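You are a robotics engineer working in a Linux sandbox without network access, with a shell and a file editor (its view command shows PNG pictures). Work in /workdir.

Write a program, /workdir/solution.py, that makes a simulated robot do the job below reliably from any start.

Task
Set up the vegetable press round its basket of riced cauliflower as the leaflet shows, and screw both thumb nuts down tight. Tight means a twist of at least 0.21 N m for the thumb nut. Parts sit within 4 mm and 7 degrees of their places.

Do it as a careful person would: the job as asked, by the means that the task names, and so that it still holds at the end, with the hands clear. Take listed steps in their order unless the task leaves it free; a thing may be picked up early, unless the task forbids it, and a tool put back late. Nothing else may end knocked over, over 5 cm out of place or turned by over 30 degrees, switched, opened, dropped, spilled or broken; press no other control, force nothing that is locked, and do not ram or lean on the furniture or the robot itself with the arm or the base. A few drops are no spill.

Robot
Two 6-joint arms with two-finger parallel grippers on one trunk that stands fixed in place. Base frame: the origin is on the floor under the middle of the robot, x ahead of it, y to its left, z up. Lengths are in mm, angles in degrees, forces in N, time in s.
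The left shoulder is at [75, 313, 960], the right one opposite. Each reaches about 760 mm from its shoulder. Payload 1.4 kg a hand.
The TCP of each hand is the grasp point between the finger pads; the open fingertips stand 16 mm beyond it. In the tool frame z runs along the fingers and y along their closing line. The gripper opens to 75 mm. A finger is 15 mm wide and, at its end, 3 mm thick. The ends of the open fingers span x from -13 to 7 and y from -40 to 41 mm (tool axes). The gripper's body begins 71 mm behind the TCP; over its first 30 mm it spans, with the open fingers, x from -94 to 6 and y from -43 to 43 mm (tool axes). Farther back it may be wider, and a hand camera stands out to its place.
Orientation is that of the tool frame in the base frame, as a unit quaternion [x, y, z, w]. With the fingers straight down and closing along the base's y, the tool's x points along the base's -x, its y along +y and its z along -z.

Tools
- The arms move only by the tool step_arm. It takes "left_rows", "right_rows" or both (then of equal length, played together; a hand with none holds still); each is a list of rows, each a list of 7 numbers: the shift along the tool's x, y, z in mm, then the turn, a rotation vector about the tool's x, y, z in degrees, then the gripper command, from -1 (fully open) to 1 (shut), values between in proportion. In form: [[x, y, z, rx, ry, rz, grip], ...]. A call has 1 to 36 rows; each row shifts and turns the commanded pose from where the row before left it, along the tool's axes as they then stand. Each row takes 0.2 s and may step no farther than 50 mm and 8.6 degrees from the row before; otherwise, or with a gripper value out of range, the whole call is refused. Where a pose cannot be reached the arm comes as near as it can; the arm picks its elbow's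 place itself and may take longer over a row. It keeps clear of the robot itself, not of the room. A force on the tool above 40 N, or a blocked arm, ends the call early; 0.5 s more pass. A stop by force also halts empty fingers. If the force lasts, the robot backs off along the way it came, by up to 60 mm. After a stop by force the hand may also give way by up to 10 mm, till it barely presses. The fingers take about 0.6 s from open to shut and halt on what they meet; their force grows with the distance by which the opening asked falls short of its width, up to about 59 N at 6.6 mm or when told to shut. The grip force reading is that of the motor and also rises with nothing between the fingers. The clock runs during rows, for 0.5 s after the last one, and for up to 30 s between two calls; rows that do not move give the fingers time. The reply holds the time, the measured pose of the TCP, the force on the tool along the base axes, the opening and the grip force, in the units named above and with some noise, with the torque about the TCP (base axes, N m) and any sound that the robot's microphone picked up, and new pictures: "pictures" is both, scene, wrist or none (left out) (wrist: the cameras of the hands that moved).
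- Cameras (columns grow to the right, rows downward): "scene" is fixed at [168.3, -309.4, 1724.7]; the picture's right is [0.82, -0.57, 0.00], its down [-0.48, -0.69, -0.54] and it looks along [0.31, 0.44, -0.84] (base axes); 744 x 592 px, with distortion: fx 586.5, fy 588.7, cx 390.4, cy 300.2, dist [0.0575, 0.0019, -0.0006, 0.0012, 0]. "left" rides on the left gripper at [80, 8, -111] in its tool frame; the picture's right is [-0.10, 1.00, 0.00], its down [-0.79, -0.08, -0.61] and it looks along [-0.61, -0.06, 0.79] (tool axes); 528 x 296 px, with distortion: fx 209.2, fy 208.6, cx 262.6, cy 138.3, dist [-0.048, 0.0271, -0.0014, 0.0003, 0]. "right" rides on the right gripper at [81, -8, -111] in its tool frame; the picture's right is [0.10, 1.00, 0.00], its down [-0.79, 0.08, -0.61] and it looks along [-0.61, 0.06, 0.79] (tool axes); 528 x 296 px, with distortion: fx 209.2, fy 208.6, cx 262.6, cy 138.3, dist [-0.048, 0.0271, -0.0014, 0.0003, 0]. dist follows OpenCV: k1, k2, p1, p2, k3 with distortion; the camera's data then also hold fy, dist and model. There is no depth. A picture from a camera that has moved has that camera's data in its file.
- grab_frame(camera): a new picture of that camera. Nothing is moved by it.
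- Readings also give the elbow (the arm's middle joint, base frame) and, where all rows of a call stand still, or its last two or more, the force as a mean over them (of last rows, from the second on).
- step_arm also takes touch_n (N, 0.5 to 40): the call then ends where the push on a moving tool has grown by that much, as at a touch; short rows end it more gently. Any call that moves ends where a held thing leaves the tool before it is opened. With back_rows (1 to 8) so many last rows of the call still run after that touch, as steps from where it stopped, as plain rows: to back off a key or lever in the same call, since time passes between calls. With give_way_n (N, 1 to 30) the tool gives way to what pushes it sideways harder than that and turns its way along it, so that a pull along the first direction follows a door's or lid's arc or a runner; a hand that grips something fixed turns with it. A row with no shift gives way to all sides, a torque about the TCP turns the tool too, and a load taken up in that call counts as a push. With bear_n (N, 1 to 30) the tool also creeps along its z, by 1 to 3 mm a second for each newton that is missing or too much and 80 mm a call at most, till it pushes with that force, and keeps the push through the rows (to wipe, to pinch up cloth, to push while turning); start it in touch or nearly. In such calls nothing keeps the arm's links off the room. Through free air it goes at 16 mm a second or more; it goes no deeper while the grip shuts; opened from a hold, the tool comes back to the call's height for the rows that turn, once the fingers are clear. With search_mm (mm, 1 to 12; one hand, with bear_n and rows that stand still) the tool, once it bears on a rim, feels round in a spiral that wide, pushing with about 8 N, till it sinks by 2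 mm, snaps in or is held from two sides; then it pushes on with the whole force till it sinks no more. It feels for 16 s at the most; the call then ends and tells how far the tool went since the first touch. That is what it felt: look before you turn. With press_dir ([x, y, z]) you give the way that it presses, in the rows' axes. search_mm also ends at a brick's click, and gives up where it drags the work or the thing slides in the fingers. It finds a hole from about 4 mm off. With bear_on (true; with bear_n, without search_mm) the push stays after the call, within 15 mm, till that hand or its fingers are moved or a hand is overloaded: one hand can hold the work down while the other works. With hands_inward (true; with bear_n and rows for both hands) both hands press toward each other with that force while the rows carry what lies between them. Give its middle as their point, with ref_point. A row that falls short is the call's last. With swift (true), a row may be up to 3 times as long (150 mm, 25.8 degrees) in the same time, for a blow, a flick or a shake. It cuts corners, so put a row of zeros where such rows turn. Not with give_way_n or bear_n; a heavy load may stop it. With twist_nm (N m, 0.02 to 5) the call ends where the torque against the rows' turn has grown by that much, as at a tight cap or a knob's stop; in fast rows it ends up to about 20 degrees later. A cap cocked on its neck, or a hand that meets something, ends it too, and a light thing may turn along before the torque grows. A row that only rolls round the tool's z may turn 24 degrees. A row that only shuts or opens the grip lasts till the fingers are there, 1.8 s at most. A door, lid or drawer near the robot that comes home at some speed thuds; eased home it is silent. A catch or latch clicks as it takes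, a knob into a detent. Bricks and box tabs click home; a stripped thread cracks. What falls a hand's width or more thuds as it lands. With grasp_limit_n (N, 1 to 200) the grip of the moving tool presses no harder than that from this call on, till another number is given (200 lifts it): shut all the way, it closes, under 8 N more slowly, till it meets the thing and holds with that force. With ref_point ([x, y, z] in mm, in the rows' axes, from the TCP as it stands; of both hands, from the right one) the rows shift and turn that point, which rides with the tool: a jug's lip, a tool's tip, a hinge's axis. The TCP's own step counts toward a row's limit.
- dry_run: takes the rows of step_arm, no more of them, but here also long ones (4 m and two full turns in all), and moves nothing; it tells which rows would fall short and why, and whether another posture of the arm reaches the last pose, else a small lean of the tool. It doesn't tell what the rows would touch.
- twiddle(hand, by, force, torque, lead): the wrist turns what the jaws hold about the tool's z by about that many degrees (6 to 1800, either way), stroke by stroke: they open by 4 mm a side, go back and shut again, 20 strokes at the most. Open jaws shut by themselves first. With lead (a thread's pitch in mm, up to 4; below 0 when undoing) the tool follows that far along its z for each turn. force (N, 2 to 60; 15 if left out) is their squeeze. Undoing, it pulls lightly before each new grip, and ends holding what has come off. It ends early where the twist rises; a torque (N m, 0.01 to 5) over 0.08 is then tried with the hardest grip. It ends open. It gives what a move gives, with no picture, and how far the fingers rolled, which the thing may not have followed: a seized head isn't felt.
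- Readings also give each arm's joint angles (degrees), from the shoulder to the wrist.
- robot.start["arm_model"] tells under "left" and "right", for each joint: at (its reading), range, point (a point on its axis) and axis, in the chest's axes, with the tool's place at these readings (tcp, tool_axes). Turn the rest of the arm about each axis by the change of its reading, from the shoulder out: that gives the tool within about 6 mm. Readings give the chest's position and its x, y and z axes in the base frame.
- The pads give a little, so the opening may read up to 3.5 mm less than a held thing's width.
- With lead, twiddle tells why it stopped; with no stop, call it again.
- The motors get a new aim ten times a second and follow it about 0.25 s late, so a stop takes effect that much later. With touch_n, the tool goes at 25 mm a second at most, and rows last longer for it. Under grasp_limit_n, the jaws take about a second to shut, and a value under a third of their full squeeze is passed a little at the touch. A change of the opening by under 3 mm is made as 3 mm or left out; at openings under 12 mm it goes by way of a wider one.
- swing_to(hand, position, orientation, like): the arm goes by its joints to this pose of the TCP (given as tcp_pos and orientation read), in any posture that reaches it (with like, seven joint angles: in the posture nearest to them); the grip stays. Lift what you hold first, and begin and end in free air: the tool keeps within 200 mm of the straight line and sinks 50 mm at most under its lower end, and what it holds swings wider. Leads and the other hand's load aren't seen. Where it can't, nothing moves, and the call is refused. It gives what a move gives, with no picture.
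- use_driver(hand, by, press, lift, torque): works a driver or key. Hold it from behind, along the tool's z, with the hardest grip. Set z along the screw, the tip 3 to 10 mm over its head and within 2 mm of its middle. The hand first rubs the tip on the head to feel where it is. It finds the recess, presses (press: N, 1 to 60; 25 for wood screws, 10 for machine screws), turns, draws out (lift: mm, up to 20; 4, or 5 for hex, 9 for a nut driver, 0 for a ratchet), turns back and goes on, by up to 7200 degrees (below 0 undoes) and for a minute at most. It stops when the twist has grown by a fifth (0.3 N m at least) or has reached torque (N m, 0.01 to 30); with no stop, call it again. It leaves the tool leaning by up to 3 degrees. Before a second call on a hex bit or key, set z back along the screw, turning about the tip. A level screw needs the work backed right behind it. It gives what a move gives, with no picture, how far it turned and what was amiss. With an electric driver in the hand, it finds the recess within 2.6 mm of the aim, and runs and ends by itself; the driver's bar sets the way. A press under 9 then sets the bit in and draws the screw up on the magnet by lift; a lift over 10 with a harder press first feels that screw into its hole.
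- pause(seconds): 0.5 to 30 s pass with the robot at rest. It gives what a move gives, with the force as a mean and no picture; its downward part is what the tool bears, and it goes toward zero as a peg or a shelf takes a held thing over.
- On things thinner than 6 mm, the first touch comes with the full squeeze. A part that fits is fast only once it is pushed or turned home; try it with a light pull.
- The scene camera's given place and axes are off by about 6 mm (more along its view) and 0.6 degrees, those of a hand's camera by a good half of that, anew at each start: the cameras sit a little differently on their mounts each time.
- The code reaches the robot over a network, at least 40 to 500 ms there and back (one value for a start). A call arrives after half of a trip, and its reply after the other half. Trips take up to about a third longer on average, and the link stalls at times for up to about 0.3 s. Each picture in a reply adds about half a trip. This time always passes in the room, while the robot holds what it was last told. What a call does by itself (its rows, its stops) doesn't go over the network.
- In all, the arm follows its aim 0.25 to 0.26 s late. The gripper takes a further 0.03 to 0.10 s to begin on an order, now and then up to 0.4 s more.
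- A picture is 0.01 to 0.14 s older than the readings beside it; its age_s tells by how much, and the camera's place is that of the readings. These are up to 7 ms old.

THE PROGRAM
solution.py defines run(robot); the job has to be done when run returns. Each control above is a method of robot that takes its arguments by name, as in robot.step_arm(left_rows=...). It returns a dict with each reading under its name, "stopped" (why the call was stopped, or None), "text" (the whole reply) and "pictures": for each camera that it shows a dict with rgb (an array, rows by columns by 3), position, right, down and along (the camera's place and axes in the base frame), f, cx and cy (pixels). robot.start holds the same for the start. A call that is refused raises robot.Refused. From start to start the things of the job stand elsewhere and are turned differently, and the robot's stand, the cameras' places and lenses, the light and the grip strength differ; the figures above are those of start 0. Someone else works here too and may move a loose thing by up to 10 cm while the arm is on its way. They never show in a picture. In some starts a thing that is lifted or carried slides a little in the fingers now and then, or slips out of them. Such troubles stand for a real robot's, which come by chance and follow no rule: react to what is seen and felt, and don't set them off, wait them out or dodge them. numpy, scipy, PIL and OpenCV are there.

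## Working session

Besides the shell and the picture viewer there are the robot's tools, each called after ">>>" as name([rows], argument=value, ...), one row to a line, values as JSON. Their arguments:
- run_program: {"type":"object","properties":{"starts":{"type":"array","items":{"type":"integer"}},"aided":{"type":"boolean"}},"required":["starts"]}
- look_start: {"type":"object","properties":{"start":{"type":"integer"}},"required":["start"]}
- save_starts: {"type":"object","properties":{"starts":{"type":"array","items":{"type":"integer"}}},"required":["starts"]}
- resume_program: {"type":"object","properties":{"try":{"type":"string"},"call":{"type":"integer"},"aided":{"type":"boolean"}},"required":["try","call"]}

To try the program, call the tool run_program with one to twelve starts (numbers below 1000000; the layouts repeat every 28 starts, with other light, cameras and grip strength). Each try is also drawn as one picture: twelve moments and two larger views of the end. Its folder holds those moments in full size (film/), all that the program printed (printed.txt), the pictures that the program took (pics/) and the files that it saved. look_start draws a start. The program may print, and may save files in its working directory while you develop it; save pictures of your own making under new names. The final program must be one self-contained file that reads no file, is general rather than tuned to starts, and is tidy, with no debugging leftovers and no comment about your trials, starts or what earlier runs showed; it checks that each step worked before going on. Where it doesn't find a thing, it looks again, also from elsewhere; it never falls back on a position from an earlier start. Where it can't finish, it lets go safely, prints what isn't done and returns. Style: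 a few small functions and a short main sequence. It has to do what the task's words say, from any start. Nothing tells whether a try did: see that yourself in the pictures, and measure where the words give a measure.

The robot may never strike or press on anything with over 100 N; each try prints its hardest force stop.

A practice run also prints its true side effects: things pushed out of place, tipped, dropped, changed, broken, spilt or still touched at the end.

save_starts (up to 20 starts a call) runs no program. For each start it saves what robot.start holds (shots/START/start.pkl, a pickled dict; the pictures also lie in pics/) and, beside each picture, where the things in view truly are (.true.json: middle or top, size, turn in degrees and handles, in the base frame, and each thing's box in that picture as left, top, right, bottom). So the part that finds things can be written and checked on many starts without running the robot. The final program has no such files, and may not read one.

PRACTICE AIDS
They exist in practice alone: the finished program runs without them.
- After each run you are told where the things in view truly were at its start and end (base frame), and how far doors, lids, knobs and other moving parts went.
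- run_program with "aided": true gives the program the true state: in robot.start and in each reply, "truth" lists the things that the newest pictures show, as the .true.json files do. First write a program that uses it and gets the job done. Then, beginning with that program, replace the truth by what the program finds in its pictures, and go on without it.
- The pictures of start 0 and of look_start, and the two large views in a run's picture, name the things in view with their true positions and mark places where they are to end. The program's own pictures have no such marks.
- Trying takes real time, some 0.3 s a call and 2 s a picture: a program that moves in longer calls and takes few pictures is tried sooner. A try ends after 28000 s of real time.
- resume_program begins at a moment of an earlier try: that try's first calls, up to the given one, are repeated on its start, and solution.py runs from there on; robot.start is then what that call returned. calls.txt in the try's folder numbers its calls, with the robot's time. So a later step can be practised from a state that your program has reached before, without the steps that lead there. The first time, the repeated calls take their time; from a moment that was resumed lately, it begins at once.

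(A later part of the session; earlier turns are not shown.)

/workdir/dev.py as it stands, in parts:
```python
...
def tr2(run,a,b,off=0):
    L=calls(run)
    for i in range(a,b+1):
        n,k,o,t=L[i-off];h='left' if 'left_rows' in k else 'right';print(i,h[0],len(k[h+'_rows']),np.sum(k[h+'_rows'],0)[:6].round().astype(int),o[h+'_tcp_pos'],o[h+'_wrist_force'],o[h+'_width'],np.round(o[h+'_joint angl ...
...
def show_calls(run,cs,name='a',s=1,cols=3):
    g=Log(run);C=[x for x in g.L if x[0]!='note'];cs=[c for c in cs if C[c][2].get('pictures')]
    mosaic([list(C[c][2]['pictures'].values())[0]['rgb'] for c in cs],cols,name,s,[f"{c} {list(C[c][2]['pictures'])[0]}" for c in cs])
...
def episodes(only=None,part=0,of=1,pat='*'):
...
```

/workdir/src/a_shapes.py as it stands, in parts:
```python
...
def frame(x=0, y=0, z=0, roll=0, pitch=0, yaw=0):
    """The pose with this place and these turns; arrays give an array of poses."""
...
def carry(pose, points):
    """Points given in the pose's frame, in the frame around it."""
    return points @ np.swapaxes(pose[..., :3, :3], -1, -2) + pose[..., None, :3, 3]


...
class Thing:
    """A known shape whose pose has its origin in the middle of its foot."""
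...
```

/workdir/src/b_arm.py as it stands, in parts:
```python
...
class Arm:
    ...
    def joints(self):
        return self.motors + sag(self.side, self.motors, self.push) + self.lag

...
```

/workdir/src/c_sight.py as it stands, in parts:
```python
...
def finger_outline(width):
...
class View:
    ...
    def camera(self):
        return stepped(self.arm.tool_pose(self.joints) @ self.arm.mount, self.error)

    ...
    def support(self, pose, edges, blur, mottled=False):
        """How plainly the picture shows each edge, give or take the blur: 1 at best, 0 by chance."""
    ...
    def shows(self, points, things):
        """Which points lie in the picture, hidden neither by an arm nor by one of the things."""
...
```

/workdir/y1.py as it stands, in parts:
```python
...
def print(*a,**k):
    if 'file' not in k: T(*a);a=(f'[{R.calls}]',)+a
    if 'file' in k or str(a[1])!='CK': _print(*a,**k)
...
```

```bash
cd /workdir && cat dev.py ed.py y1.py rec.py xdev.py tr.sh; ls; ls -d runs/* tries/* 2>/dev/null | tail -30
```

```text
import os; os.environ["OMP_NUM_THREADS"]=os.environ["OPENBLAS_NUM_THREADS"]="1"
import glob,pickle,json,time,sys
for _f in sorted(glob.glob('/workdir/src/*.py')): exec(compile(open(_f).read(),_f,'exec'))
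np.set_printoptions(suppress=True,linewidth=200,precision=2)
NAMES={'press base':'base','press basket':'basket','spring collar':'collar','parts board':'board','press leaflet':'leaflet'}
def true_things(lst):
    out=[]
    for t in lst:
        n=NAMES.get(t['name'],t['name'])
        T=frame(*t['centre'],yaw=t['yaw'],pitch=t['tilt'])@frame(z=-t['size'][2]/2)
        if n=='board': T=T@frame(yaw=90)
        if n=='leaflet': T=frame(*t['centre'][:2],740,yaw=t['yaw']+90)@frame(-95,pitch=31)
        if n in('base','board'): T[2,3]=740
        elif t['tilt']==0: T[2,3]=t['foot_top_z'][0]
        th=Thing(n,T);th.raw=t;out.append(th)
    return out
def layout(i):
    T={}
    for c in ('scene','left','right'):
        for t in json.load(open(f'/workdir/shots/{i%28}/pics/000_{c}.true.json'))['things']: T[(t['name'],tuple(t['centre']))]=t
    return true_things(T.values())
class Fake:
    def __init__(s,i): s.start=pickle.load(open(f'/workdir/shots/{i}/start.pkl','rb'))
def load(run):
    p=glob.glob(f'/workdir/runs/{run}/log.pkl') or glob.glob(f'/workdir/runs/{run}*/log.pkl')
    L=pickle.load(open(p[0],'rb'))
    for n,k,o,t in L:
        if isinstance(o,dict) and o.get('pictures'):
            for c,p in o['pictures'].items(): p['rgb']=cv2.imdecode(p['rgb'],1)
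    return L
def pics(L):
    out=[];last=L[0][2]
    for i,(n,k,o,t) in enumerate(L):
        if isinstance(o,dict) and 'left_tcp_pos' in o: last=o
        if isinstance(o,dict) and o.get('pictures'):
            for c,p in o['pictures'].items(): out.append(dict(p,cam=c,state=last,i=i,truth=o.get('truth')))
    return out
def mosaic(ims,cols,name,scale=1,labels=None):
    ims=[cv2.resize(np.ascontiguousarray(i),None,fx=scale,fy=scale,interpolation=cv2.INTER_CUBIC if scale>=1 else cv2.INTER_AREA) for i in ims]
    h=max(i.shape[0] for i in ims);w=max(i.shape[1] for i in ims)
    rows=-(-len(ims)//cols); M=np.zeros((rows*h,cols*w,3),np.uint8)
    for k,i in enumerate(ims):
        if labels is not None:
            cv2.putText(i,str(labels[k]),(3,13),0,.45,(0,0,0),3,cv2.LINE_AA);cv2.putText(i,str(labels[k]),(3,13),0,.45,(255,255,0),1,cv2.LINE_AA)
        M[k//cols*h:k//cols*h+i.shape[0],k%cols*w:k%cols*w+i.shape[1]]=i
    cv2.imwrite('/workdir/v/'+name+'.png',M[:,:,::-1])
def overlay(v,items,centre=None,half=None,s=3):
    """items: (pose in camera, edges)"""
    if centre is None: u=np.zeros(2,int);size=(528*s,210*s)
    else: u=np.round(centre).astype(int)-half;size=(int(2*half*s),)*2
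    im=cv2.warpAffine(v.picture['rgb'],np.array([[s,0,-u[0]*s],[0,s,-u[1]*s]],float),size,flags=cv2.INTER_CUBIC)
    for k,(P,E) in enumerate(items):
        for q in v.project(carry(P,E[:,:3])):
            if abs(q).max()<2000: cv2.circle(im,tuple(np.round((q-u)*s*16).astype(int).tolist()),12,[(0,255,255),(255,0,255),(255,255,0)][k%3],-1,cv2.LINE_AA,4)
    return im
cv2.setNumThreads(1)
class Log:
    def __init__(s,run):
        s.L=load(run);s.start=s.L[0][2] if s.L[0][2]['time']<5 else pickle.load(open(sorted(glob.glob(f'/workdir/runs/*_{run.split("_")[1]}/log.pkl'))[0],'rb'))[0][2];s.P=[p for p in pics(s.L) if p['cam']!='scene' and p['i']];s.arms={h:Arm(s,h) for h in('left','right')};s.n=int(run.split('start')[1]);s.arms['left'].other=s.arms['right'];s.arms['right'].other=s.arms['left']
        lag={h:0 for h in s.arms};q={h:a.joints[0] for h,a in s.arms.items()};s.lag=[]
        for n,k,o,t in s.L:
            if 'left_tcp_pos' in o:
                for h,a in s.arms.items():
                    if h+'_rows' in k: a.reply=o;j=solve_joints(a.side,a.read_pose)[0];lag[h]=np.clip(lag[h]+q[h]-j,-SLACK[0],SLACK[0]);q[h]=j
            s.lag.append(dict(lag))
        for a in s.arms.values():
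            f=f'/workdir/lab/bal_{s.n}_{a.name}.pkl'
            if os.path.exists(f): a.balance=pickle.load(open(f,'rb'))
    def view(s,p):
        a=s.arms[p['cam']];a.reply=a.other.reply=p['state'];a.lag[0]=s.lag[p['i']][p['cam']];return View(a,p)
def runs(p): return sorted([os.path.basename(d) for d in glob.glob(f'/workdir/runs/{p}_*') if os.path.exists(d+'/log.pkl')])
_x=open('/workdir/xdev.py').read();exec(_x[_x.index('def truth_frame'):_x.index('def resumed')])
def trace(run,first,last=None,hand=None):
    L=load(run)
    for i,(n,k,o,t) in list(enumerate(L))[first:last]:
        for h in ('left','right'):
            if (h+'_rows' in k or k.get('hand')==h) and hand in(None,h):
                print(i,h[0],len(k.get(h+'_rows',[])),*[f'{x}={y}' for x,y in k.items() if 'rows' not in x and x!='press_dir'],o[h+'_tcp_pos'],o[h+'_wrist_force'],o[h+'_width'],o['stopped'] or '')

SURVEYS=['008_start0','015_start1','015_start2']+runs('025')+runs('026')+['008_start9','008_start16','008_start17','011_start8','015_start27']+runs('027')+runs('028')+runs('029')[2:]+[r for r in runs('031') if '218' not in r]
def surveyed(run):
    """bench without parts, survey views, true parts"""
    g=Log(run);arms=list(g.arms.values());N=[k for n,k,o,t in g.L if n=='note' and 'errors' in k]
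    if N:
        b=Bench(g);T=[Thing(*x) for x in N[0]['things']];b.base=T[0];b.boards=T[1:3];b.furniture+=[Thing('leaflet', b.boards[0].pose @ frame(195, pitch=31))];E=N[0]['errors']
    else: b=restore(None,first_ck(run));E=[a.errors for a in b.arms]
    for a,e in zip(arms,E): a.errors=np.r_[e,0][:19]
    b.arms=arms;b.loose=[];V=[g.view(p) for p in g.P[:28 if run<'027' else 30]]
    if run<'025': calibrate(arms,V,b.things,b.things,(3,2,2,1.5))
    L=layout(g.n);M=truth_frame(b,L);T=[]
    for t in L:
        if t.name in GRIPS: t.pose=M@t.pose;T.append(t)
    return b,V,T
def seen_bench(i):
    b=Bench(Fake(i))
    if i==26:
        L=layout(i);b.base=L[0];b.boards=sorted([t for t in L if t.name=='board'],key=lambda t:-t.pose[1,3])
    else:
        L=[Thing(*x) for x in pickle.load(open(f'/workdir/seen/{i}.pkl','rb'))];b.base=L[0];b.boards=L[1:3]
        for a,e in zip(b.arms,pickle.load(open(f'/workdir/seen/e{i}.pkl','rb'))): a.errors=np.r_[e,0][:19]
    b.loose=[t for t in L if t.name in GRIPS];b.furniture+=[t for t in L if t.name=='leaflet']+[Thing('wall', b.boards[-1].pose @ frame(y=-390))]
    return b
def calls(run): return [x for x in pickle.load(open(f'/workdir/runs/{run}/log.pkl','rb')) if x[0]!='note']
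def tr2(run,a,b,off=0):
    L=calls(run)
    for i in range(a,b+1):
        n,k,o,t=L[i-off];h='left' if 'left_rows' in k else 'right';print(i,h[0],len(k[h+'_rows']),np.sum(k[h+'_rows'],0)[:6].round().astype(int),o[h+'_tcp_pos'],o[h+'_wrist_force'],o[h+'_width'],np.round(o[h+'_joint angles']).astype(int),(o['stopped'] or '')[:60])
def first_ck(run):
    n=run.split('start')[1]
    C=glob.glob(f'/workdir/runs/{run}/ck/*.pkl')
    return min(C,key=lambda p:int(os.path.basename(p)[:-4]))
def run_bench(run):
    g=Log(run);b=restore(None,first_ck(run))
    for a,o in zip(g.arms.values(),b.arms): a.errors=o.errors
    b.arms=list(g.arms.values());g.at={p['i']:p for p in g.P}
    return b,g
def notes(g,tag): return [k for n,k,o,t in g.L if n=='note' and k.get('shot')==tag]
def crop(v,c,r=30,size=110,items=()):
    q=carry(inv(v.camera),c[None]);half=int(r*209/q[0,2])+1
    return overlay(v,[(inv(v.camera)@t.pose,v.edges(t,(),2)) for t in items],v.project(q)[0],half,size/2/half)
def labelled(run):
    b,V,T=surveyed(run);T=[]
    for n,P,m,tilt in pickle.load(open(f'/workdir/lab/{run}.pkl','rb')): t=Thing(n,P);t.m=m;t.tilt=tilt;T.append(t)
    return b,V,T
def rays(v):
    p=v.picture;u=np.dstack(np.meshgrid(np.arange(528.),np.arange(204.)))
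    q=cv2.undistortPoints(u.reshape(-1,1,2),np.array([[p['f'],0,p['cx']],[0,p['fy'],p['cy']],[0,0,1]]),np.array(p['dist'])).reshape(204,528,2)
    return np.dstack([q,np.ones((204,528))])@v.camera[:3,:3].T
def silhouette(v,t,things,R):
    eye=v.camera[:3,3];d=t.middle-eye;U=R/norm(R,axis=2,keepdims=True);k=(U@d>np.sqrt(max(d@d-t.size**2,0)))&(v.clear>0);m=np.zeros(k.shape,bool)
    if k.sum()>3:
        P=eye+U[k]*(norm(d)+t.size);h=hidden(t.shape,carry(inv(t.pose),P),carry(inv(t.pose),eye[None])[0])
        m[k]=h&v.shows(eye+U[k]*(norm(d)-min(t.size,30)),[x for x in things if x is not t])
    return m
def thaw(d,joints,width,other,pic):
    a=Arm.__new__(Arm);a.__dict__.update(d);a.reply={a.name+'_width':width,a.name+'_orientation':[0,1,0,0],a.name+'_tcp_pos':[300,0,1000]};a.other=a
    v=View(a,pic);v.joints,v.other_arm=joints,other;return v
def close_sets(ks):
    for k in ks:
        for run,c,T,nf,V in pickle.load(open(f'/workdir/lab/close{k}.pkl','rb')):
            T=[Thing(*x) for x in T];yield run,c,T[nf:nf+3],T[nf+3],T[:nf+3]+T[nf+4:],V
def pair_sets(out,ks,only=None):
    for k in ks:
        for run,c,T,E,W in pickle.load(open(f'/workdir/lab/{out}{k}.pkl','rb')):
            if only and T[0][0] not in only: continue
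            T=[Thing(*x) for x in T];V=[thaw(*w) for w in W]
            for v,e in zip(V,E): v.error=e
            yield run,c,T[0],T[1:],V
def bench_at(run,call):
    """bench from the last checkpoint before the call, arms at that call's readings"""
    ck=max((p for p in glob.glob(f'/workdir/runs/{run}/ck/*') if int(os.path.basename(p)[:-4])<=call),key=lambda p:int(os.path.basename(p)[:-4]))
    b=restore(None,ck);o=calls(run)[call][2]
    for a in b.arms: a.reply=o;a.opening=a.width
    return b
def show_calls(run,cs,name='a',s=1,cols=3):
    g=Log(run);C=[x for x in g.L if x[0]!='note'];cs=[c for c in cs if C[c][2].get('pictures')]
    mosaic([list(C[c][2]['pictures'].values())[0]['rgb'] for c in cs],cols,name,s,[f"{c} {list(C[c][2]['pictures'])[0]}" for c in cs])
def shots_between(run,a,z,name='a',size=220,cols=6,r=35,tags=None):
    g=Log(run);P={p['i']:p for p in g.P};C=np.cumsum([x[0]!='note' for x in g.L])-1;ims=[];labs=[]
    for n,k,o,t in g.L:
        if n=='note' and 'items' in k and a<=C[k['call']]<=z and (not tags or k['shot'] in tags):
            v=g.view(P[k['call']]);T=[Thing(*x) for x in k['items']];q=T[0].middle;half=int(max(r,T[0].size*1.3)*209/max(q[2],60))
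            ims.append(overlay(v,[(t.pose,outline(t.shape,inv(t.pose)[:3,3],2+t.radius/40)) for t in T],v.project(q[None])[0].clip(-99,600),half,size/2/half));labs.append(f"{C[k['call']]} {k['shot']}")
    if name: mosaic(ims,cols,name,1,labs)
    return ims,labs
def many(L,cols=6,**k):
    R=[shots_between(*x,name=None,**k) for x in L];mosaic(sum([r[0] for r in R],[]),cols,'a',1,sum([r[1] for r in R],[]))
def episodes(only=None,part=0,of=1,pat='*'):
    for f in sorted(glob.glob(f'/workdir/lab/hold/{pat}.pkl'))[part::of]:
        for run,call,n,hold,T,pairs in pickle.load(open(f,'rb')):
            if only and n not in only: continue
            out=[]
            for P,E,W in pairs:
                V=[thaw(*w[:4],dict(w[4],rgb=cv2.imdecode(w[4]['rgb'],1))) for w in W]
                for v,e in zip(V,E): v.error=e
                out.append((P,V))
            yield run,call,n,hold,[Thing(*x) for x in T],out
def sub(f,a,b):
    f=f if '.' in f else sorted(__import__('glob').glob(f'/workdir/src/{f}*.py'))[0]
    s=open(f).read(); assert s.count(a)==1,(f,a,s.count(a)); open(f,'w').write(s.replace(a,b))
def span(f,a,z,b):
    """replace from a up to (not including) z; z=None: to the end"""
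    f=f if '.' in f else sorted(__import__('glob').glob(f'/workdir/src/{f}*.py'))[0]
    s=open(f).read(); assert s.count(a)==1,(f,a,s.count(a)); i=s.index(a); j=s.index(z,i+1) if z else len(s); open(f,'w').write(s[:i]+b+s[j:])
# instrumented full run
LIMIT=2200
import sys
_out=open('trace.txt','w');R=None
def T(*a):
    print(f'[{R.calls}]',*a,file=_out,flush=True)
_print=print
def print(*a,**k):
    if 'file' not in k: T(*a);a=(f'[{R.calls}]',)+a
    if 'file' in k or str(a[1])!='CK': _print(*a,**k)
def shot(tag,v,*things):
    R.note(shot=tag,call=v.call,items=[(t.name,inv(v.camera)@t.pose) for t in things])
def wrap(owner,name):
    def deco(g):
        f=getattr(owner,name) if owner else globals()[name]
        h=lambda *a,**k:g(f,*a,**k)
        setattr(owner,name,h) if owner else globals().__setitem__(name,h)
    return deco
@wrap(Arm,'look')
def _(f,a):
    v=f(a);v.call=len(R.log)-1;return v
@wrap(None,'spot')
def _(f,views,name,places,*a):
    r=f(views,name,places,*a);T('   spot',name,len(views),len(places),round(r[0],2),Thing(name,r[1]).middle.round(),round(lean(r[1])));return r
@wrap(None,'refine')
def _(f,views,part,things,spread,blurs):
    who=sys._getframe(2).f_code.co_name;p=part.pose;m=f(views,part,things,spread,blurs)
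    T('   refine',who,round(m,2),np.array([matcher([v],part,things)(part.pose,1) for v in views]),'d',(part.pose-p)[:3,3].round(1),step_between(p,part.pose)[3:].round(1),'lean',round(lean(part.pose),1),*(['err']+[v.error[:3].round(1) for v in views] if views[0].error.any() else []))
    if who!='inspect' or len(blurs)==3:
        for v in views[-1 if who=='take' else 0:]: shot(who,v,part,*([t for t in things if t.name=='base'] if v.error.any() else []))
    return m
@wrap(None,'take')
def _(f,b,a,part,hold,views):
    T(' take',part.name,a.name,'tilt',round((270-np.degrees(np.arctan2(hold[2,0],hold[2,2])))%360-90),part.middle.round(),round(lean(part.pose)));f(b,a,part,hold,views);T('   width',a.width,(a.hold-hold)[:3,3].round(1))
@wrap(None,'lower')
def _(f,a,tool,step):
    c=R.calls;z=(a.pose-tool)[2,3];r=f(a,tool,step);T('   lower',sys._getframe(2).f_code.co_name,round(z,1),'left',round(r,1),R.calls-c,'calls',(a.pose-tool)[:3,3].round(1),(a.pose@a.hold)[:3,3].round(1));return r
@wrap(None,'stroke')
def _(f,a,way,*x):
    c=len(R.log);r=f(a,way,*x);T('   stroke',a.name,round(180-lean(way[0])),len(r[0])*5,r[1],*[f"{o[a.name+'_wrist_torque'][2]:.2f}" for n,k,o,t in R.log[c:] if o and o[a.name+'_gripper_force']>20]);return r
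@wrap(Arm,'play')
def _(f,a,*x,**k):
    try: return f(a,*x,**k)
    finally:
        s=[l for l in a.reply['text'].split('\n') if l and not l.startswith(('left','right','chest','time','pic','stops so'))]
        if s: T('   !',s)
def main(r):
    global R;R=r;b=resumed(r)
    try:
        if not b: b=Bench(r);b.survey();checkpoint(b,'survey');T(*[a.errors.round(1) for a in b.arms])
        for name in STEPS:
            if any(t.name==name for t in b.loose): T('==',name);fit_parts(b,name);checkpoint(b,name)
            if name==LAST: break
        else: tighten_nuts(b)
        print('done')
    except Failed as trouble: print(f'Not done: {trouble}.')
    withdraw(b)
LAST=None
import pickle, time as _time, cv2 as _cv2
LIMIT=1500
class Rec:
    def __init__(s, robot):
        s.r=robot; s.start=robot.start; s.Refused=robot.Refused; s.log=[('start',{},s._pack(robot.start),_time.time())]; s.calls=0
    def _pack(s,o):
        if not isinstance(o,dict): return o
        o=dict(o)
        if o.get('pictures'):
            o['pictures']={c:{**p,'rgb':_cv2.imencode('.png',p['rgb'][:210])[1]} for c,p in o['pictures'].items()}
        return o
    def __getattr__(s,n):
        f=getattr(s.r,n)
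        def g(**k):
            if s.calls>LIMIT: raise SystemExit('LIMIT')
            o=f(**k); s.calls+=1; s.log.append((n,k,s._pack(o),_time.time())); return o
        return g
    def note(s,**k): s.log.append(('note',k,{},_time.time()))
    def save(s): pickle.dump(s.log,open('log.pkl','wb'))
import pickle, time
np.set_printoptions(suppress=True,linewidth=200,precision=2)
NAMES={'press base':'base','press basket':'basket','spring collar':'collar','parts board':'board','press leaflet':'leaflet'}
def true_things(lst):
    out=[]
    for t in lst:
        n=NAMES.get(t['name'],t['name'])
        T=frame(*t['centre'],yaw=t['yaw'],pitch=t['tilt'])@frame(z=-t['size'][2]/2)
        if n=='board': T=T@frame(yaw=90)
        if n=='leaflet': T=frame(*t['centre'][:2],740,yaw=t['yaw']+90)@frame(-95,pitch=31)
        if n in('base','board'): T[2,3]=740
        elif t['tilt']==0: T[2,3]=t['foot_top_z'][0]
        th=Thing(n,T);th.raw=t;out.append(th)
    return out
def layout(i):
    import json
    T={}
    for c in ('scene','left','right'):
        for t in json.load(open(f'/workdir/shots/{i%28}/pics/000_{c}.true.json'))['things']: T[(t['name'],tuple(t['centre']))]=t
    return true_things(T.values())
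def say(a,t=''):
    o=a.reply
    print(f'[{a.robot.calls}]',t,a.name[0],a.pose[:3,3].round(1),o[a.name+'_wrist_force'],o[a.name+'_wrist_torque'],o[a.name+'_width'],o[a.name+'_gripper_force'],(o['stopped'] or '').split(':')[-1][:40],[l for l in o['text'].split('\n') if l and not l.startswith(('left','right','chest','time','stop'))] or '')
def run(robot):
    r=Rec(robot)
    try: main(r)
    finally: r.save()
def which(r):
    return min(range(28),key=lambda i:norm(layout(i)[0].pose[:2,3]-r.base.pose[:2,3])+sum(min(norm(t.pose[:2,3]-b.pose[:2,3]) for b in r.boards) for t in layout(i) if t.name=='board'))
def truth_frame(b,L):
    A=np.array([t.pose[:2,3] for t in [L[0]]+[t for t in L if t.name=='board']]);B=np.array([min([t.pose[:2,3] for t in [b.base]+b.boards],key=lambda q:norm(q-p)) for p in A])
    a,c=(A-A.mean(0))@[1,1j],(B-B.mean(0))@[1,1j]
    return frame(*B.mean(0),yaw=np.angle((c*a.conj()).sum(),True))@frame(*-A.mean(0))
def seed(b,n):
    L=layout(n);M=truth_frame(b,L);b.loose=[Thing(t.name,M@t.pose) for t in L if t.name in GRIPS]
def checkpoint(b,tag):
    r=b.arms[0].robot;keep=[a.reply for a in b.arms]
    for a in b.arms: a.robot=None;a.reply={k:v for k,v in a.reply.items() if k!='pictures'}
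    things=lambda L:[(t.name,t.pose) for t in L]
    S=dict(calls=r.calls,arms=[{k:v for k,v in a.__dict__.items() if k not in('other','load','robot')} for a in b.arms],loads=[b.loose.index(a.load) if a.load else None for a in b.arms],base=b.base.pose,**{k:things(getattr(b,k)) for k in('furniture','boards','loose','fitted')})
    for a,k in zip(b.arms,keep): a.robot=r;a.reply=k
    os.makedirs('ck',exist_ok=True);pickle.dump(S,open(f'ck/{r.calls}.pkl','wb'));print('CK',r.calls,tag)
def restore(r,path):
    S=pickle.load(open(path,'rb'));b=Bench.__new__(Bench);b.arms=(Arm.__new__(Arm),Arm.__new__(Arm));b.rng=np.random.default_rng(0);b.base=Thing('base',S['base'])
    for k in('furniture','boards','loose','fitted'): setattr(b,k,[Thing(*t) for t in S[k]])
    for a,o,d,l in zip(b.arms,b.arms[::-1],S['arms'],S['loads']): a.balance=np.ones(4,np.float32);a.push=0;a.engaged=False;a.origin=None;a.__dict__.update(d,robot=r,other=o,load=None if l is None else b.loose[l]);a.errors=np.r_[a.errors,0][:19]
    b.disturbed=False
    for t in b.fitted: t.seat=min(seats_for(b,t.name),key=lambda s:norm(s.at(s.bottom)-t.pose))
    if r is not None: r.calls=S['calls']
    return b
def resumed(r):
    """the checkpoint whose readings are those of robot.start"""
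    import glob
    if r.start['time']<5: return None
    def d(p):
        o=max((a['reply'] for a in pickle.load(open(p,'rb'))['arms']),key=lambda o:o['time'])
        return sum(norm(np.subtract(o[h+'_tcp_pos'],r.start[h+'_tcp_pos'])) for h in('left','right'))+abs(o['time']-r.start['time'])/5
    p=min(glob.glob('/workdir/runs/*/ck/*.pkl'),key=d);print('resumed',p[14:],round(d(p),1));return restore(r,p)
#!/bin/bash
# tr.sh RUN FROM TO [regex]
sed 's/  */ /g;s/\[ /[/g;s/ \]/]/g' runs/$1/trace.txt | awk -F'[][]' -v a=$2 -v b=$3 '$2>=a && $2<=b' | grep -E "${4:-.}" | sed 's/ err .*//;s/refine //' | cut -c1-${W:-150}
__pycache__
b0.py
b1.py
b10.py
b2.py
b3.py
b4.py
b5.py
b6.py
b7.py
b8.py
b9.py
c1.py
c10.py
c11.py
c12.py
c13.py
c2.py
c3.py
c4.py
c5.py
c6.py
c7.py
c8.py
c9.py
cam.py
d1.py
d2.py
d3.py
d4.py
d5.py
d6.py
d7.py
dev.py
ed.py
fit0.py
g4.py
g5.py
g6.py
geo.py
geo2.py
geo3.py
h0.py
h1.py
h2.py
h3.py
h4.py
h5.py
h6.py
h7.py
h8.py
j1.py
j2.py
j3.py
j4.py
k1.py
k2.py
kin.py
lab
lg.py
m1.py
m2.py
m3.py
main.txt
mk.sh
o0.txt
o1.txt
old_e.txt
p1.py
p2.py
p3.py
p4.py
p5.py
pics
r1.py
rec.py
runs
s1.py
s2.py
s3.py
s4.py
s5.py
s6.py
s7.py
s8.py
seen
shots
shots.py
solution.py
src
src_old
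start0
sv.py
t0.py
t1.py
t2.py
t3.py
t4.py
t5.py
t6.py
t7.py
t8.py
tab.py
tr.sh
v
w1.py
w10.py
w2.py
w3.py
w4.py
w5.py
w6.py
w7.py
w8.py
w9.py
x1.py
x10.py
x11.py
x12.py
x13.py
x2.py
x3.py
x4.py
x5.py
x6.py
x7.py
x8.py
x9.py
x_common.py
xdev.py
y1.py
runs/032_start243
runs/032_start246
runs/033_start224
runs/033_start236
runs/033_start241
runs/033_start244
runs/033_start247
runs/033_start249
runs/033_start251
runs/033_start274
runs/034_start281
runs/034_start283
runs/034_start285
runs/034_start286
runs/034_start288
runs/034_start290
runs/034_start294
runs/034_start298
runs/035_start282
runs/035_start284
runs/035_start289
runs/035_start291
runs/035_start295
runs/035_start296
runs/035_start297
runs/035_start301
runs/035_start305
runs/035_start306
runs/035_start307
runs/035_start318
```

```bash
cd /workdir && ./tr.sh 035_start297 585 860 | head -70; echo; ./tr.sh 035_start291 0 2000 'cross bar|==' 
```

```text
[591] width 21.2 [-0.6 0. 0.2]
[595] align 0.28 [0.14 0.39] d [-0.2 0.1 0.1] [-0. -0. -0.] lean 6.4
[603] align 0.29 [0.18 0.32] d [0.1 0.2 0.1] [-0.1 -0.2 0.] lean 6.4
[610] align 0.3 [0.19 0.32] d [0.3 -0. 0.1] [-0. -0.1 0.] lean 0.3
[616] lower feel_in 12.0 left 11.9 3 calls [-0.1 -0.2 11.7] [594.3 79.7 977.7]
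[623] lower feel_in 12.3 left 11.9 3 calls [-0.9 0.1 12.2] [593.8 81.2 978.2]
[632] lower feel_in 11.9 left 11.8 3 calls [-2.8 0.9 12.1] [593.3 80.5 978.]
[637] lower feel_in 12.3 left 11.5 3 calls [0. 0.6 11.9] [597.6 79.3 978.]
[643] lower feel_in 12.5 left 11.2 4 calls [-0.1 0.1 12.2] [595.4 77.7 978.2]
[652] lower feel_in 11.9 left 11.4 3 calls [3. -0.4 11.4] [599.6 80.2 977.5]
[665] lower feel_in 12.5 left 10.7 4 calls [2.1 -0.5 11.4] [597. 80.5 977.5]
[670] lower feel_in 11.4 left 10.6 3 calls [-0.9 1.6 10.7] [589.9 80.4 976.7]
[677] lower feel_in 12.3 left 10.7 4 calls [1.4 -1.3 11.4] [594. 76.4 977.4]
[683] lower feel_in 11.1 left 10.2 3 calls [-0. 0. 10.7] [591.6 79.1 976.7]
[689] lower feel_in 11.6 left 10.9 3 calls [2. -0.1 11.3] [597.3 82.4 977.4]
[696] lower feel_in 11.5 left 11.5 3 calls [-1.4 -0. 11.2] [591.6 83. 977.2]
[707] lower feel_in 11.3 left 11.2 3 calls [1.1 -0.4 11.] [596.1 82.2 977.]
[720] lower feel_in 14.8 left 10.8 4 calls [0.3 0.1 13.7] [593.1 78.8 979.7]
[732] lower feel_in 11.3 left 11.1 3 calls [-2.3 1.9 13.8] [592.7 81.2 979.7]
[743] lower feel_in 11.6 left 11.0 3 calls [3. -0.6 7.3] [599.6 77.6 973.4]
[755] lower feel_in 10.9 left 10.4 3 calls [0.9 -0.5 10.6] [595.4 78.5 976.6]
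[765] lower feel_in 11.3 left 10.6 3 calls [0.4 -0.2 11.7] [593.7 83.2 977.7]
[778] lower feel_in 12.6 left 9.4 4 calls [1.4 -0.3 10.6] [592.5 76.8 976.6]
[785] lower feel_in 11.2 left -1.1 2 calls [2.1 -1.9 -1.1] [598.1 74.7 965.]
[789] lower set_in 11.4 left -5.3 4 calls [1.1 -2. -6.8] [599.2 72.8 946.7]
[790] ! ['heard: thud']
[796] sits_at 0.14 [0.11 0.15] d [1.7 2.1 -16.9] [-0.5 -0.8 0.] lean 0.9
[800] sits_at 0.1 [0.09 0.08] d [-1.4 -0.7 -16.8] [-0.7 -0.8 -0.] lean 1.1
[804] inspect 0.21 [0.2 0.17] d [0.6 3.6 -5.6] [1.1 -0.5 0.] lean 1.4
[804] spot collar 2 2500 -0.08 [643. 104. 774.] 42
[810] spot collar 3 13945 0.62 [548. -49. 751.] 93
[815] inspect 0.4 [0.45 0.31] d [1.3 0.1 0.3] [-1.9 0.4 0.] lean 92.6
[815] spot collar 2 2500 0.76 [550. -49. 751.] 89
[815] inspect 0.41 [0.44 0.32] d [-0.4 -0.5 0.1] [-0.5 1.2 -0.] lean 90.3
[815] take collar right tilt 90 [550. -49. 751.] 90
[818] take 0.41 [0.46 0.3 0.36] d [0.4 0.2 0.4] [-0.9 0.7 0.] lean 91.0
[829] width 22.4 [-0. 0. -1.]
[833] align 0.38 [0.21 0.38] d [-0. -0.1 -0.1] [-0. 0.3 0.] lean 3.5
[838] align 0.37 [0.19 0.4] d [0.1 0.2 -0.] [-0. 0.1 0.] lean 0.4
[851] lower feel_in 12.0 left -5.7 5 calls [1.2 0.8 -6.] [595.6 80.7 960.]
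[852] lower set_in 6.5 left -1.9 1 calls [-0. 0.3 -1.9] [595.5 81.1 951.6]
[859] sits_at 0.35 [0.33 0.31] d [-3.1 2.2 -3.9] [0.6 1.5 -0.] lean 1.6

[63] spot cross bar 30 13687 0.77 [450. -332. 757.] 0
[72] == drip pan
[119] == drain grid
[160] == basket
[213] == press plate
[263] == pusher block
[306] == cross bar
[311] spot cross bar 2 2500 0.71 [449. -333. 757.] 3
[311] take cross bar right tilt 50 [449. -333. 757.] 1
[637] CK 637 cross bar
[637] == spring
[740] == collar
[839] == thumb nut
```

```bash
cd /workdir && cat t8.py; python3 t8.py 033 034 035 2>&1 | tail -40
```

```text
import re,glob,sys
import numpy as np
from collections import defaultdict
D=defaultdict(list)
for f in [f for p in sys.argv[1:] for f in sorted(glob.glob(f'runs/{p}*/trace.txt'))]:
    n=0
    for l in open(f):
        if '== ' in l: name=l.split('== ')[1].strip()
        if ' take ' in l and 'tilt' in l: n=0;last=None
        m=re.search(r'lower feel_in (\S+) left (\S+)',l)
        if m: n+=1;last=float(m[2])
        m=re.search(r'lower set_in (\S+) left (\S+)',l)
        if m:
            D[name].append(n)
            if float(m[2])>3 or last>=2: print(f[5:-10],l.split()[0],name,'pecks',n,'last',last,'from',m[1],'left',m[2])
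for k,v in D.items(): print(k,sorted(v)[::-1][:12],len(v))
033_start224 [451] spring pecks 1 last -2.1 from 45.9 left 26.1
033_start236 [511] collar pecks 1 last -1.5 from 11.0 left 9.4
033_start241 [117] drip pan pecks 1 last 2.0 from 4.8 left 1.8
033_start241 [592] collar pecks 1 last 2.6 from 18.6 left 14.9
033_start241 [1134] collar pecks 1 last 0.1 from 12.6 left 12.2
033_start244 [385] spring pecks 1 last -0.1 from 47.9 left 20.7
033_start247 [409] spring pecks 1 last -0.4 from 47.6 left 37.7
033_start274 [382] spring pecks 1 last -1.1 from 46.9 left 34.2
034_start283 [519] spring pecks 1 last 0.5 from 31.9 left 23.2
034_start294 [556] pusher block pecks 1 last 0.1 from 15.1 left 7.9
034_start298 [511] spring pecks 1 last -2.3 from 45.7 left 36.9
035_start282 [455] spring pecks 2 last -1.3 from 46.7 left 36.1
035_start291 [630] cross bar pecks 25 last 6.3 from 58.2 left 55.0
035_start291 [733] spring pecks 1 last -2.1 from 45.9 left 21.3
035_start297 [429] cross bar pecks 1 last 0.2 from 46.2 left 23.1
drip pan [1, 1, 1, 1, 1, 1, 1, 1, 1, 1, 1, 1] 24
drain grid [1, 1, 1, 1, 1, 1, 1, 1, 1, 1, 1, 1] 24
basket [2, 1, 1, 1, 1, 1, 1, 1, 1, 1, 1, 1] 24
press plate [2, 2, 1, 1, 1, 1, 1, 1, 1, 1, 1, 1] 24
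pusher block [2, 1, 1, 1, 1, 1, 1, 1, 1, 1, 1, 1] 24
cross bar [25, 3, 2, 1, 1, 1, 1, 1, 1, 1, 1, 1] 23
spring [6, 2, 2, 2, 1, 1, 1, 1, 1, 1, 1, 1] 45
collar [20, 2, 2, 1, 1, 1, 1, 1, 1, 1, 1, 1] 46
thumb nut [9, 3, 2, 2, 2, 2, 2, 2, 2, 2, 2, 2] 42
```

```bash
cd /workdir && ./tr.sh 035_start291 306 640 | cut -c1-120 | (head -14; echo ...; tail -6); cat h8.py; cat h0.py
```

```text
[306] sits_at 0.53 [0.39 0.61] d [-1.1 -0. -1.8] [-1.2 -0.2 0.] lean 1.2
[306] CK 306 pusher block
[306] == cross bar
[311] inspect 0.65 [0.62 0.61] d [-1. -0.9 -0.6] [0.1 -0.2 -0.4] lean 0.5
[311] spot cross bar 2 2500 0.71 [449. -333. 757.] 3
[311] inspect 0.65 [0.63 0.61] d [-0.5 -0.3 -0.7] [-1.2 0.4 0.2] lean 1.3
[311] take cross bar right tilt 50 [449. -333. 757.] 1
[314] take 0.59 [0.63 0.51 0.55] d [0.5 1.2 -0.7] [-1.2 -0. -0.] lean 0.2
[322] width 35.5 [0.7 0. -0.6]
[326] align 0.6 [0.59 0.55] d [0.7 -0.5 0.1] [0.5 0.1 0.3] lean 1.7
[331] align 0.55 [0.52 0.52] d [2.2 -0.4 -1.8] [0.1 1.2 -1.8] lean 1.4
[345] lower feel_in 10.1 left 8.0 5 calls [1.5 0.3 7.7] [439.9 82.3 973.7]
[355] lower feel_in 12.9 left 7.6 4 calls [0.1 0.3 7.2] [436.8 82.3 973.2]
[366] lower feel_in 11.8 left 8.3 4 calls [-0.5 1. 8.4] [437.4 81.7 974.4]
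...
from dev import *
from collections import defaultdict
D=defaultdict(list)
for run,call,n,hold,T,pairs in episodes(None,int(sys.argv[1]),2):
    H=[];t=time.time()
    for k,(P,V) in enumerate(pairs[:2]):
        a=V[-1].arm;a.load=p=Thing(n,P);s=weigh_slips(V,a,hold,T)-SLIP_DOUBTS;S=(S+s)/2 if k else s
        slip=SLIPS.reshape(-1,4,4)[S.argmax()];p.pose=q=V[-1].camera@inv(a.mount)@slip@hold
        m=refine(V,p,T,HELD_SPREAD*min(p.size/70,1),(3,2,1));H.append(inv(a.tool_pose(V[-1].joints))@p.pose)
    w=[1,1,1,.5,.5,0];old=matcher(V,Thing(n,P),T)(P,1);D[n].append((norm(step_between(H[0],H[-1])*w),norm(step_between(P,p.pose)*w),norm(step_between(q,p.pose)*w),m-old,time.time()-t))
    if p.size>25 and D[n][-1][1]>2.5: print(run,call,n,step_between(P,p.pose),round(m,2),round(old,2))
for n,d in D.items(): print(n,len(d),np.mean(d,0),np.max(d,0)[:3])
"""cache of in-hand episodes: prior hold, and each pair of views with the old fit"""
from dev import *
import re
def freeze(v): return ({k:x for k,x in v.arm.__dict__.items() if k not in('robot','other','reply')},v.joints,v.width,v.other_arm,{k:(cv2.imencode('.png',x)[1] if k=='rgb' else x) for k,x in v.picture.items() if k!='state'})
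os.makedirs('lab/hold',exist_ok=True)
for run in sum([runs(p) for p in sys.argv[1:]],[]):
    if not glob.glob(f'runs/{run}/ck') or not os.path.exists(f'runs/{run}/trace.txt'): continue
    b,g=run_bench(run);N=notes(g,'align');lines=[];new=True
    for l in open(f'runs/{run}/trace.txt'):
        if ' take ' in l and 'tilt' in l: new=True
        m=re.search(r'refine align (\S+) \[(.*?)\] d \[(.*?)\] \[(.*?)\]',l)
        if m: lines.append((new,np.array(m[3].split(),float),np.array(m[4].split(),float),int(l[1:l.index(']')])));new=False
    if 2*len(lines)!=len(N): print(run,'mismatch');continue
    S=[]
    for (new,d,r,call),K in zip(lines,zip(N[::2],N[1::2])):
        n=K[0]['items'][0][0]
        V=[g.view(g.at[k['call']]) for k in K];F=[Thing(m,s.at(s.bottom)) for m in list(STEPS)[:list(STEPS).index(n)] for s in seats_for(b,m)]
        for v,k in zip(V,K):
            if len(k['items'])>1: v.error=step_between(v.camera,b.base.pose@inv(k['items'][1][1]))
        P=V[-1].camera@K[-1]['items'][0][1];tool=V[-1].arm.tool_pose(V[-1].joints)
        if new:
            prior=frame(*-d)@stepped(P,np.r_[0,0,0,-r]);S.append((run,call,n,inv(tool)@prior,[(x.name,x.pose) for x in b.slabs+F],[]))
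        S[-1][-1].append((P,[v.error for v in V],[freeze(v) for v in V]))
    pickle.dump(S,open(f'lab/hold/{run}.pkl','wb'));print(run,len(S))
```

```bash
cd /workdir && python3 -c "
from dev import *
show_calls('035_start297',range(590,612),'a',1,3)
tr2('035_start297',592,612)
"
```

```text
592 l 11 [-132  253 -116   -1    2   -8] [586.2, 98.2, 993.2] [-2.4, 1.2, -2.1] 21.2 [ 18  46   0  43  54  76 -16] 
593 l 1 [0 0 0 0 0 0] [586.3, 99.0, 993.4] [-2.4, 0.4, -0.6] 21.2 [ 18  46   0  43  54  76 -16] 
594 r 11 [-280  176  215  -35  -31  -44] [509.9, 22.2, 1059.5] [-4.0, -2.0, -1.8] 74.6 [ 30  30   0  62  37  69 -12] 
595 r 1 [0 0 0 0 0 0] [510.3, 22.5, 1059.7] [-0.9, -0.6, -0.9] 74.6 [ 30  30   0  62  37  69 -13] 
596 l 1 [ 4  0 -9  0 -8  0] [581.8, 101.1, 989.3] [4.4, -1.5, 2.2] 21.2 [ 17  35   0  65  36  74 -15] 
597 l 1 [ 3  2 -1  0  0  0] [579.4, 104.4, 984.8] [2.3, -0.1, -0.1] 21.2 [ 17  35   0  67  35  74 -16] 
598 l 1 [-1 -1  2  0  0  0] [579.4, 104.0, 984.8] [-1.3, 0.3, -1.1] 21.2 [ 17  35   0  67  35  74 -16] 
599 l 1 [-1 -3  0  1  0  0] [579.2, 104.0, 984.9] [-2.8, 0.4, -0.7] 21.2 [ 17  35   0  67  35  74 -16] 
600 l 1 [-3  2 -1 -1  0  0] [580.2, 101.9, 987.6] [-0.6, 0.7, -1.8] 21.2 [ 17  35   0  66  35  73 -16] 
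601 l 1 [0 0 0 0 0 0] [580.2, 101.9, 987.5] [-0.8, 0.5, -1.1] 21.2 [ 17  35   0  66  35  73 -16] 
602 r 3 [  0 -14 -28   1  11 -17] [510.7, 0.0, 1078.6] [-3.2, -1.6, -2.3] 74.6 [ 31  39   0  37  62  74 -32] 
603 r 1 [0 0 0 0 0 0] [510.6, 0.0, 1078.7] [-2.2, -1.6, -2.4] 74.6 [ 31  39   0  37  62  74 -32] 
604 l 1 [ 2  0 11  0  8  1] [587.5, 98.6, 992.1] [-5.8, 2.9, -2.4] 21.2 [ 18  44   0  47  51  77 -17] 
605 l 1 [ 8 -6  8  1  1 -1] [585.4, 95.6, 981.5] [-0.2, 1.0, -0.2] 21.2 [ 19  45   0  47  51  77 -17] 
606 l 1 [-12   4 -13  -1  -2   0] [586.9, 97.1, 982.2] [1.1, 0.0, 0.2] 21.2 [ 18  45   0  47  51  76 -17] 
607 l 1 [-1  3 -6 -1  0  0] [586.0, 98.4, 984.6] [0.4, -0.5, -0.6] 21.2 [ 18  45   0  47  51  76 -17] 
608 l 1 [0 0 0 0 0 0] [586.0, 98.3, 984.6] [1.4, -0.7, -1.4] 21.2 [ 18  45   0  47  51  76 -17] 
609 r 1 [-8 27 -1  0 -4  0] [491.8, 17.1, 1073.3] [3.7, 2.7, 3.0] 74.6 [ 34  31   0  54  51  74 -30] 
610 r 1 [0 0 0 0 0 0] [490.5, 16.3, 1069.2] [1.2, 1.5, 1.0] 74.6 [ 34  31   0  55  51  74 -30] 
611 r 10 [ 309 -103 -185   27   32   61] [249.0, -295.0, 1050.9] [1.1, 0.5, 1.2] 74.6 [  2 -22   0 105  79  91   1] 
612 l 1 [ 5 -2 13  1  0  0] [588.4, 95.2, 983.8] [0.6, -0.8, 0.8] 21.2 [ 18  45   0  48  50  76 -16] 
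```

View /workdir/v/a.png

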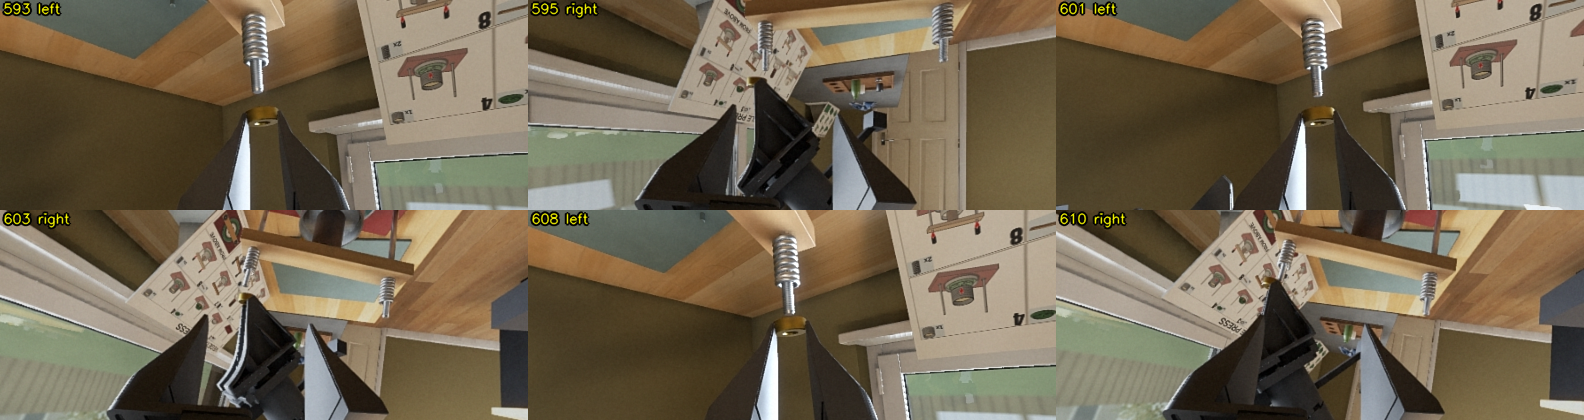

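```bash
cd /workdir && ls lab/hold | tr '\n' ' '; (python3 h0.py 035 > /tmp/h0.txt 2>&1; tail -12 /tmp/h0.txt); cat > h9.py <<'E'
from dev import *
S=np.arange(-20,20.1,1);R=[]
for run,call,n,hold,T,pairs in episodes(None,0,1,'03[345]*'):
    for k,(P,V) in enumerate(pairs):
        if len(V)<2: continue
        o,own=V;a=own.arm;tool=own.camera@inv(a.mount);ray=P[:3,3]-own.camera[:3,3];ray/=norm(ray)
        E=finger_outline(own.width);E=E[o.shows(carry(tool,E[:,:3])+(o.camera[:3,3]-tool[:3,3])*.08,T+[Thing(n,P)])]
        if len(E)<5: print(run,call,n,'no edges');continue
        sc=o.support(inv(o.camera)@frame(*np.outer(ray,S))@tool,E,1).sum(1)/(8+len(E))
        R.append((run,call,n,k,S[sc.argmax()],sc.max(),sc[18:23].max(),len(E),own.joints[2]))
for r in R:
    if abs(r[4])>3: print(*[round(x,2) if isinstance(x,(float,np.floating)) else x for x in r])
s=np.array([r[4] for r in R]);print(len(s),np.percentile(s,[5,25,50,75,95]),np.percentile([r[5] for r in R],[5,25,50,75,95]))
E
python3 h9.py | tail -80
```

```text
027_start1.pkl 027_start2.pkl 027_start4.pkl 027_start6.pkl 028_start15.pkl 028_start18.pkl 028_start24.pkl 028_start25.pkl 029_start16.pkl 029_start18.pkl 029_start5.pkl 029_start7.pkl 030_start16.pkl 030_start18.pkl 030_start5.pkl 030_start7.pkl 032_start231.pkl 032_start237.pkl 032_start243.pkl 032_start246.pkl 033_start224.pkl 033_start236.pkl 033_start241.pkl 033_start244.pkl 033_start247.pkl 033_start249.pkl 033_start251.pkl 033_start274.pkl 034_start281.pkl 034_start283.pkl 034_start285.pkl 034_start286.pkl 034_start288.pkl 034_start290.pkl 034_start294.pkl 034_start298.pkl 035_start282 12
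035_start284 12
035_start291 12
035_start295 12
035_start297 13
035_start301 12
035_start305 12
035_start306 12
035_start318 12
034_start285 495 thumb nut 2 -4.0 0.24 0.23 72 67.57
034_start285 552 thumb nut 2 -8.0 0.27 0.21 89 102.59
034_start286 131 drain grid 1 20.0 0.25 0.11 36 94.59
034_start286 300 cross bar 0 -8.0 0.53 0.45 78 48.28
034_start286 356 spring 1 4.0 0.33 0.3 95 96.89
034_start286 517 collar 0 4.0 0.25 0.2 69 85.71
034_start288 88 drip pan 0 6.0 0.34 0.3 105 74.21
034_start288 88 drip pan 1 -19.0 0.21 0.19 102 74.68
034_start288 129 drain grid 0 5.0 0.32 0.31 78 88.14
034_start288 129 drain grid 1 15.0 0.36 0.28 77 90.87
034_start288 176 basket 0 5.0 0.4 0.33 118 70.23
034_start288 176 basket 1 -10.0 0.4 0.35 6 71.2
034_start288 265 pusher block 0 -7.0 0.24 0.24 100 86.47
034_start288 468 collar 1 -6.0 0.37 0.3 53 46.84
034_start288 468 collar 3 5.0 0.37 0.25 98 35.35
034_start290 90 drip pan 1 -4.0 0.43 0.43 37 125.01
034_start290 126 drain grid 1 -20.0 0.36 0.27 54 136.52
034_start290 165 basket 0 -12.0 0.43 0.36 127 56.57
034_start290 205 press plate 0 -20.0 0.37 0.31 86 119.39
034_start290 398 spring 0 -20.0 0.23 0.08 106 57.97
034_start290 520 spring 0 -9.0 0.37 0.26 46 134.28
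034_start290 520 spring 1 4.0 0.47 0.45 134 137.79
034_start294 88 drip pan 0 11.0 0.28 0.27 107 71.37
034_start294 88 drip pan 1 20.0 0.3 0.26 107 73.24
034_start294 127 drain grid 0 20.0 0.22 0.21 99 87.39
034_start294 127 drain grid 1 6.0 0.3 0.26 123 87.86
034_start294 182 basket 1 -7.0 0.39 0.37 136 56.51
034_start294 276 pusher block 1 8.0 0.32 0.27 77 76.46
034_start298 103 drip pan 0 -4.0 0.29 0.26 66 64.9
034_start298 146 drain grid 1 -5.0 0.31 0.29 119 76.99
034_start298 379 cross bar 1 -15.0 0.27 0.26 101 71.73
034_start298 488 spring 1 -5.0 0.4 0.34 46 134.76
034_start298 636 thumb nut 1 -5.0 0.38 0.38 79 52.3
035_start282 91 drip pan 0 19.0 0.23 0.18 86 94.59
035_start282 91 drip pan 1 -11.0 0.27 0.11 49 95.57
035_start282 172 basket 0 -12.0 0.36 0.24 98 72.11
035_start282 323 cross bar 1 -10.0 0.35 0.33 132 46.09
035_start284 140 drain grid 0 16.0 0.32 0.23 104 72.92
035_start284 184 basket 0 -4.0 0.53 0.53 10 91.16
035_start284 284 pusher block 0 4.0 0.39 0.37 112 70.21
035_start291 136 drain grid 1 -8.0 0.35 0.27 71 76.55
035_start291 181 basket 0 4.0 0.41 0.4 125 59.98
035_start291 181 basket 1 16.0 0.34 0.24 90 62.8
035_start291 282 pusher block 1 4.0 0.37 0.34 92 79.91
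035_start291 661 spring 1 4.0 0.56 0.5 118 73.02
035_start295 94 drip pan 0 7.0 0.27 0.02 6 114.28
035_start295 131 drain grid 0 20.0 0.2 0.01 19 117.21
035_start295 131 drain grid 1 12.0 0.31 0.03 41 118.99
035_start295 392 spring 0 6.0 0.4 0.21 61 58.96
035_start295 505 collar 1 5.0 0.4 0.29 96 77.14
035_start297 100 drip pan 0 -20.0 0.25 0.13 60 78.96
035_start297 100 drip pan 1 -6.0 0.19 0.11 58 76.19
035_start297 100 drip pan 2 -4.0 0.38 0.36 129 78.99
035_start297 143 drain grid 0 -5.0 0.4 0.36 112 72.4
035_start297 143 drain grid 2 -6.0 0.44 0.41 126 74.16
035_start297 143 drain grid 3 -6.0 0.39 0.35 120 72.91
035_start297 208 basket 1 -4.0 0.51 0.47 79 63.19
035_start297 270 press plate 1 -7.0 0.34 0.33 118 51.98
035_start297 595 collar 0 7.0 0.35 0.28 84 43.03
035_start297 595 collar 2 5.0 0.53 0.25 91 47.1
035_start297 956 thumb nut 0 -4.0 0.38 0.32 39 76.83
035_start301 86 drip pan 0 17.0 0.34 0.29 104 68.54
035_start301 86 drip pan 1 13.0 0.34 0.32 108 71.24
035_start301 129 drain grid 0 7.0 0.37 0.28 127 84.2
035_start301 129 drain grid 1 20.0 0.29 0.23 84 78.7
035_start301 275 pusher block 0 -5.0 0.26 0.25 110 81.04
035_start301 628 thumb nut 1 6.0 0.31 0.31 74 63.37
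035_start305 127 drain grid 0 5.0 0.19 0.17 83 103.13
035_start305 127 drain grid 1 -5.0 0.3 0.27 92 102.1
035_start305 165 basket 1 8.0 0.17 0.16 42 75.15
035_start305 539 collar 1 4.0 0.35 0.31 104 75.05
035_start306 86 drip pan 0 20.0 0.26 0.21 104 74.28
035_start306 86 drip pan 1 14.0 0.35 0.19 89 75.83
035_start306 125 drain grid 1 9.0 0.31 0.28 94 89.46
035_start318 129 drain grid 0 4.0 0.21 0.21 67 133.98
035_start318 180 basket 1 -19.0 0.53 0.25 97 52.26
035_start318 640 thumb nut 0 -6.0 0.3 0.26 121 72.47
035_start318 640 thumb nut 1 -10.0 0.29 0.21 123 83.81
035_start318 695 thumb nut 1 4.0 0.4 0.36 97 78.48
593 [-6. -1.  1.  2.  8.] [0.25 0.33 0.39 0.47 0.55]
```

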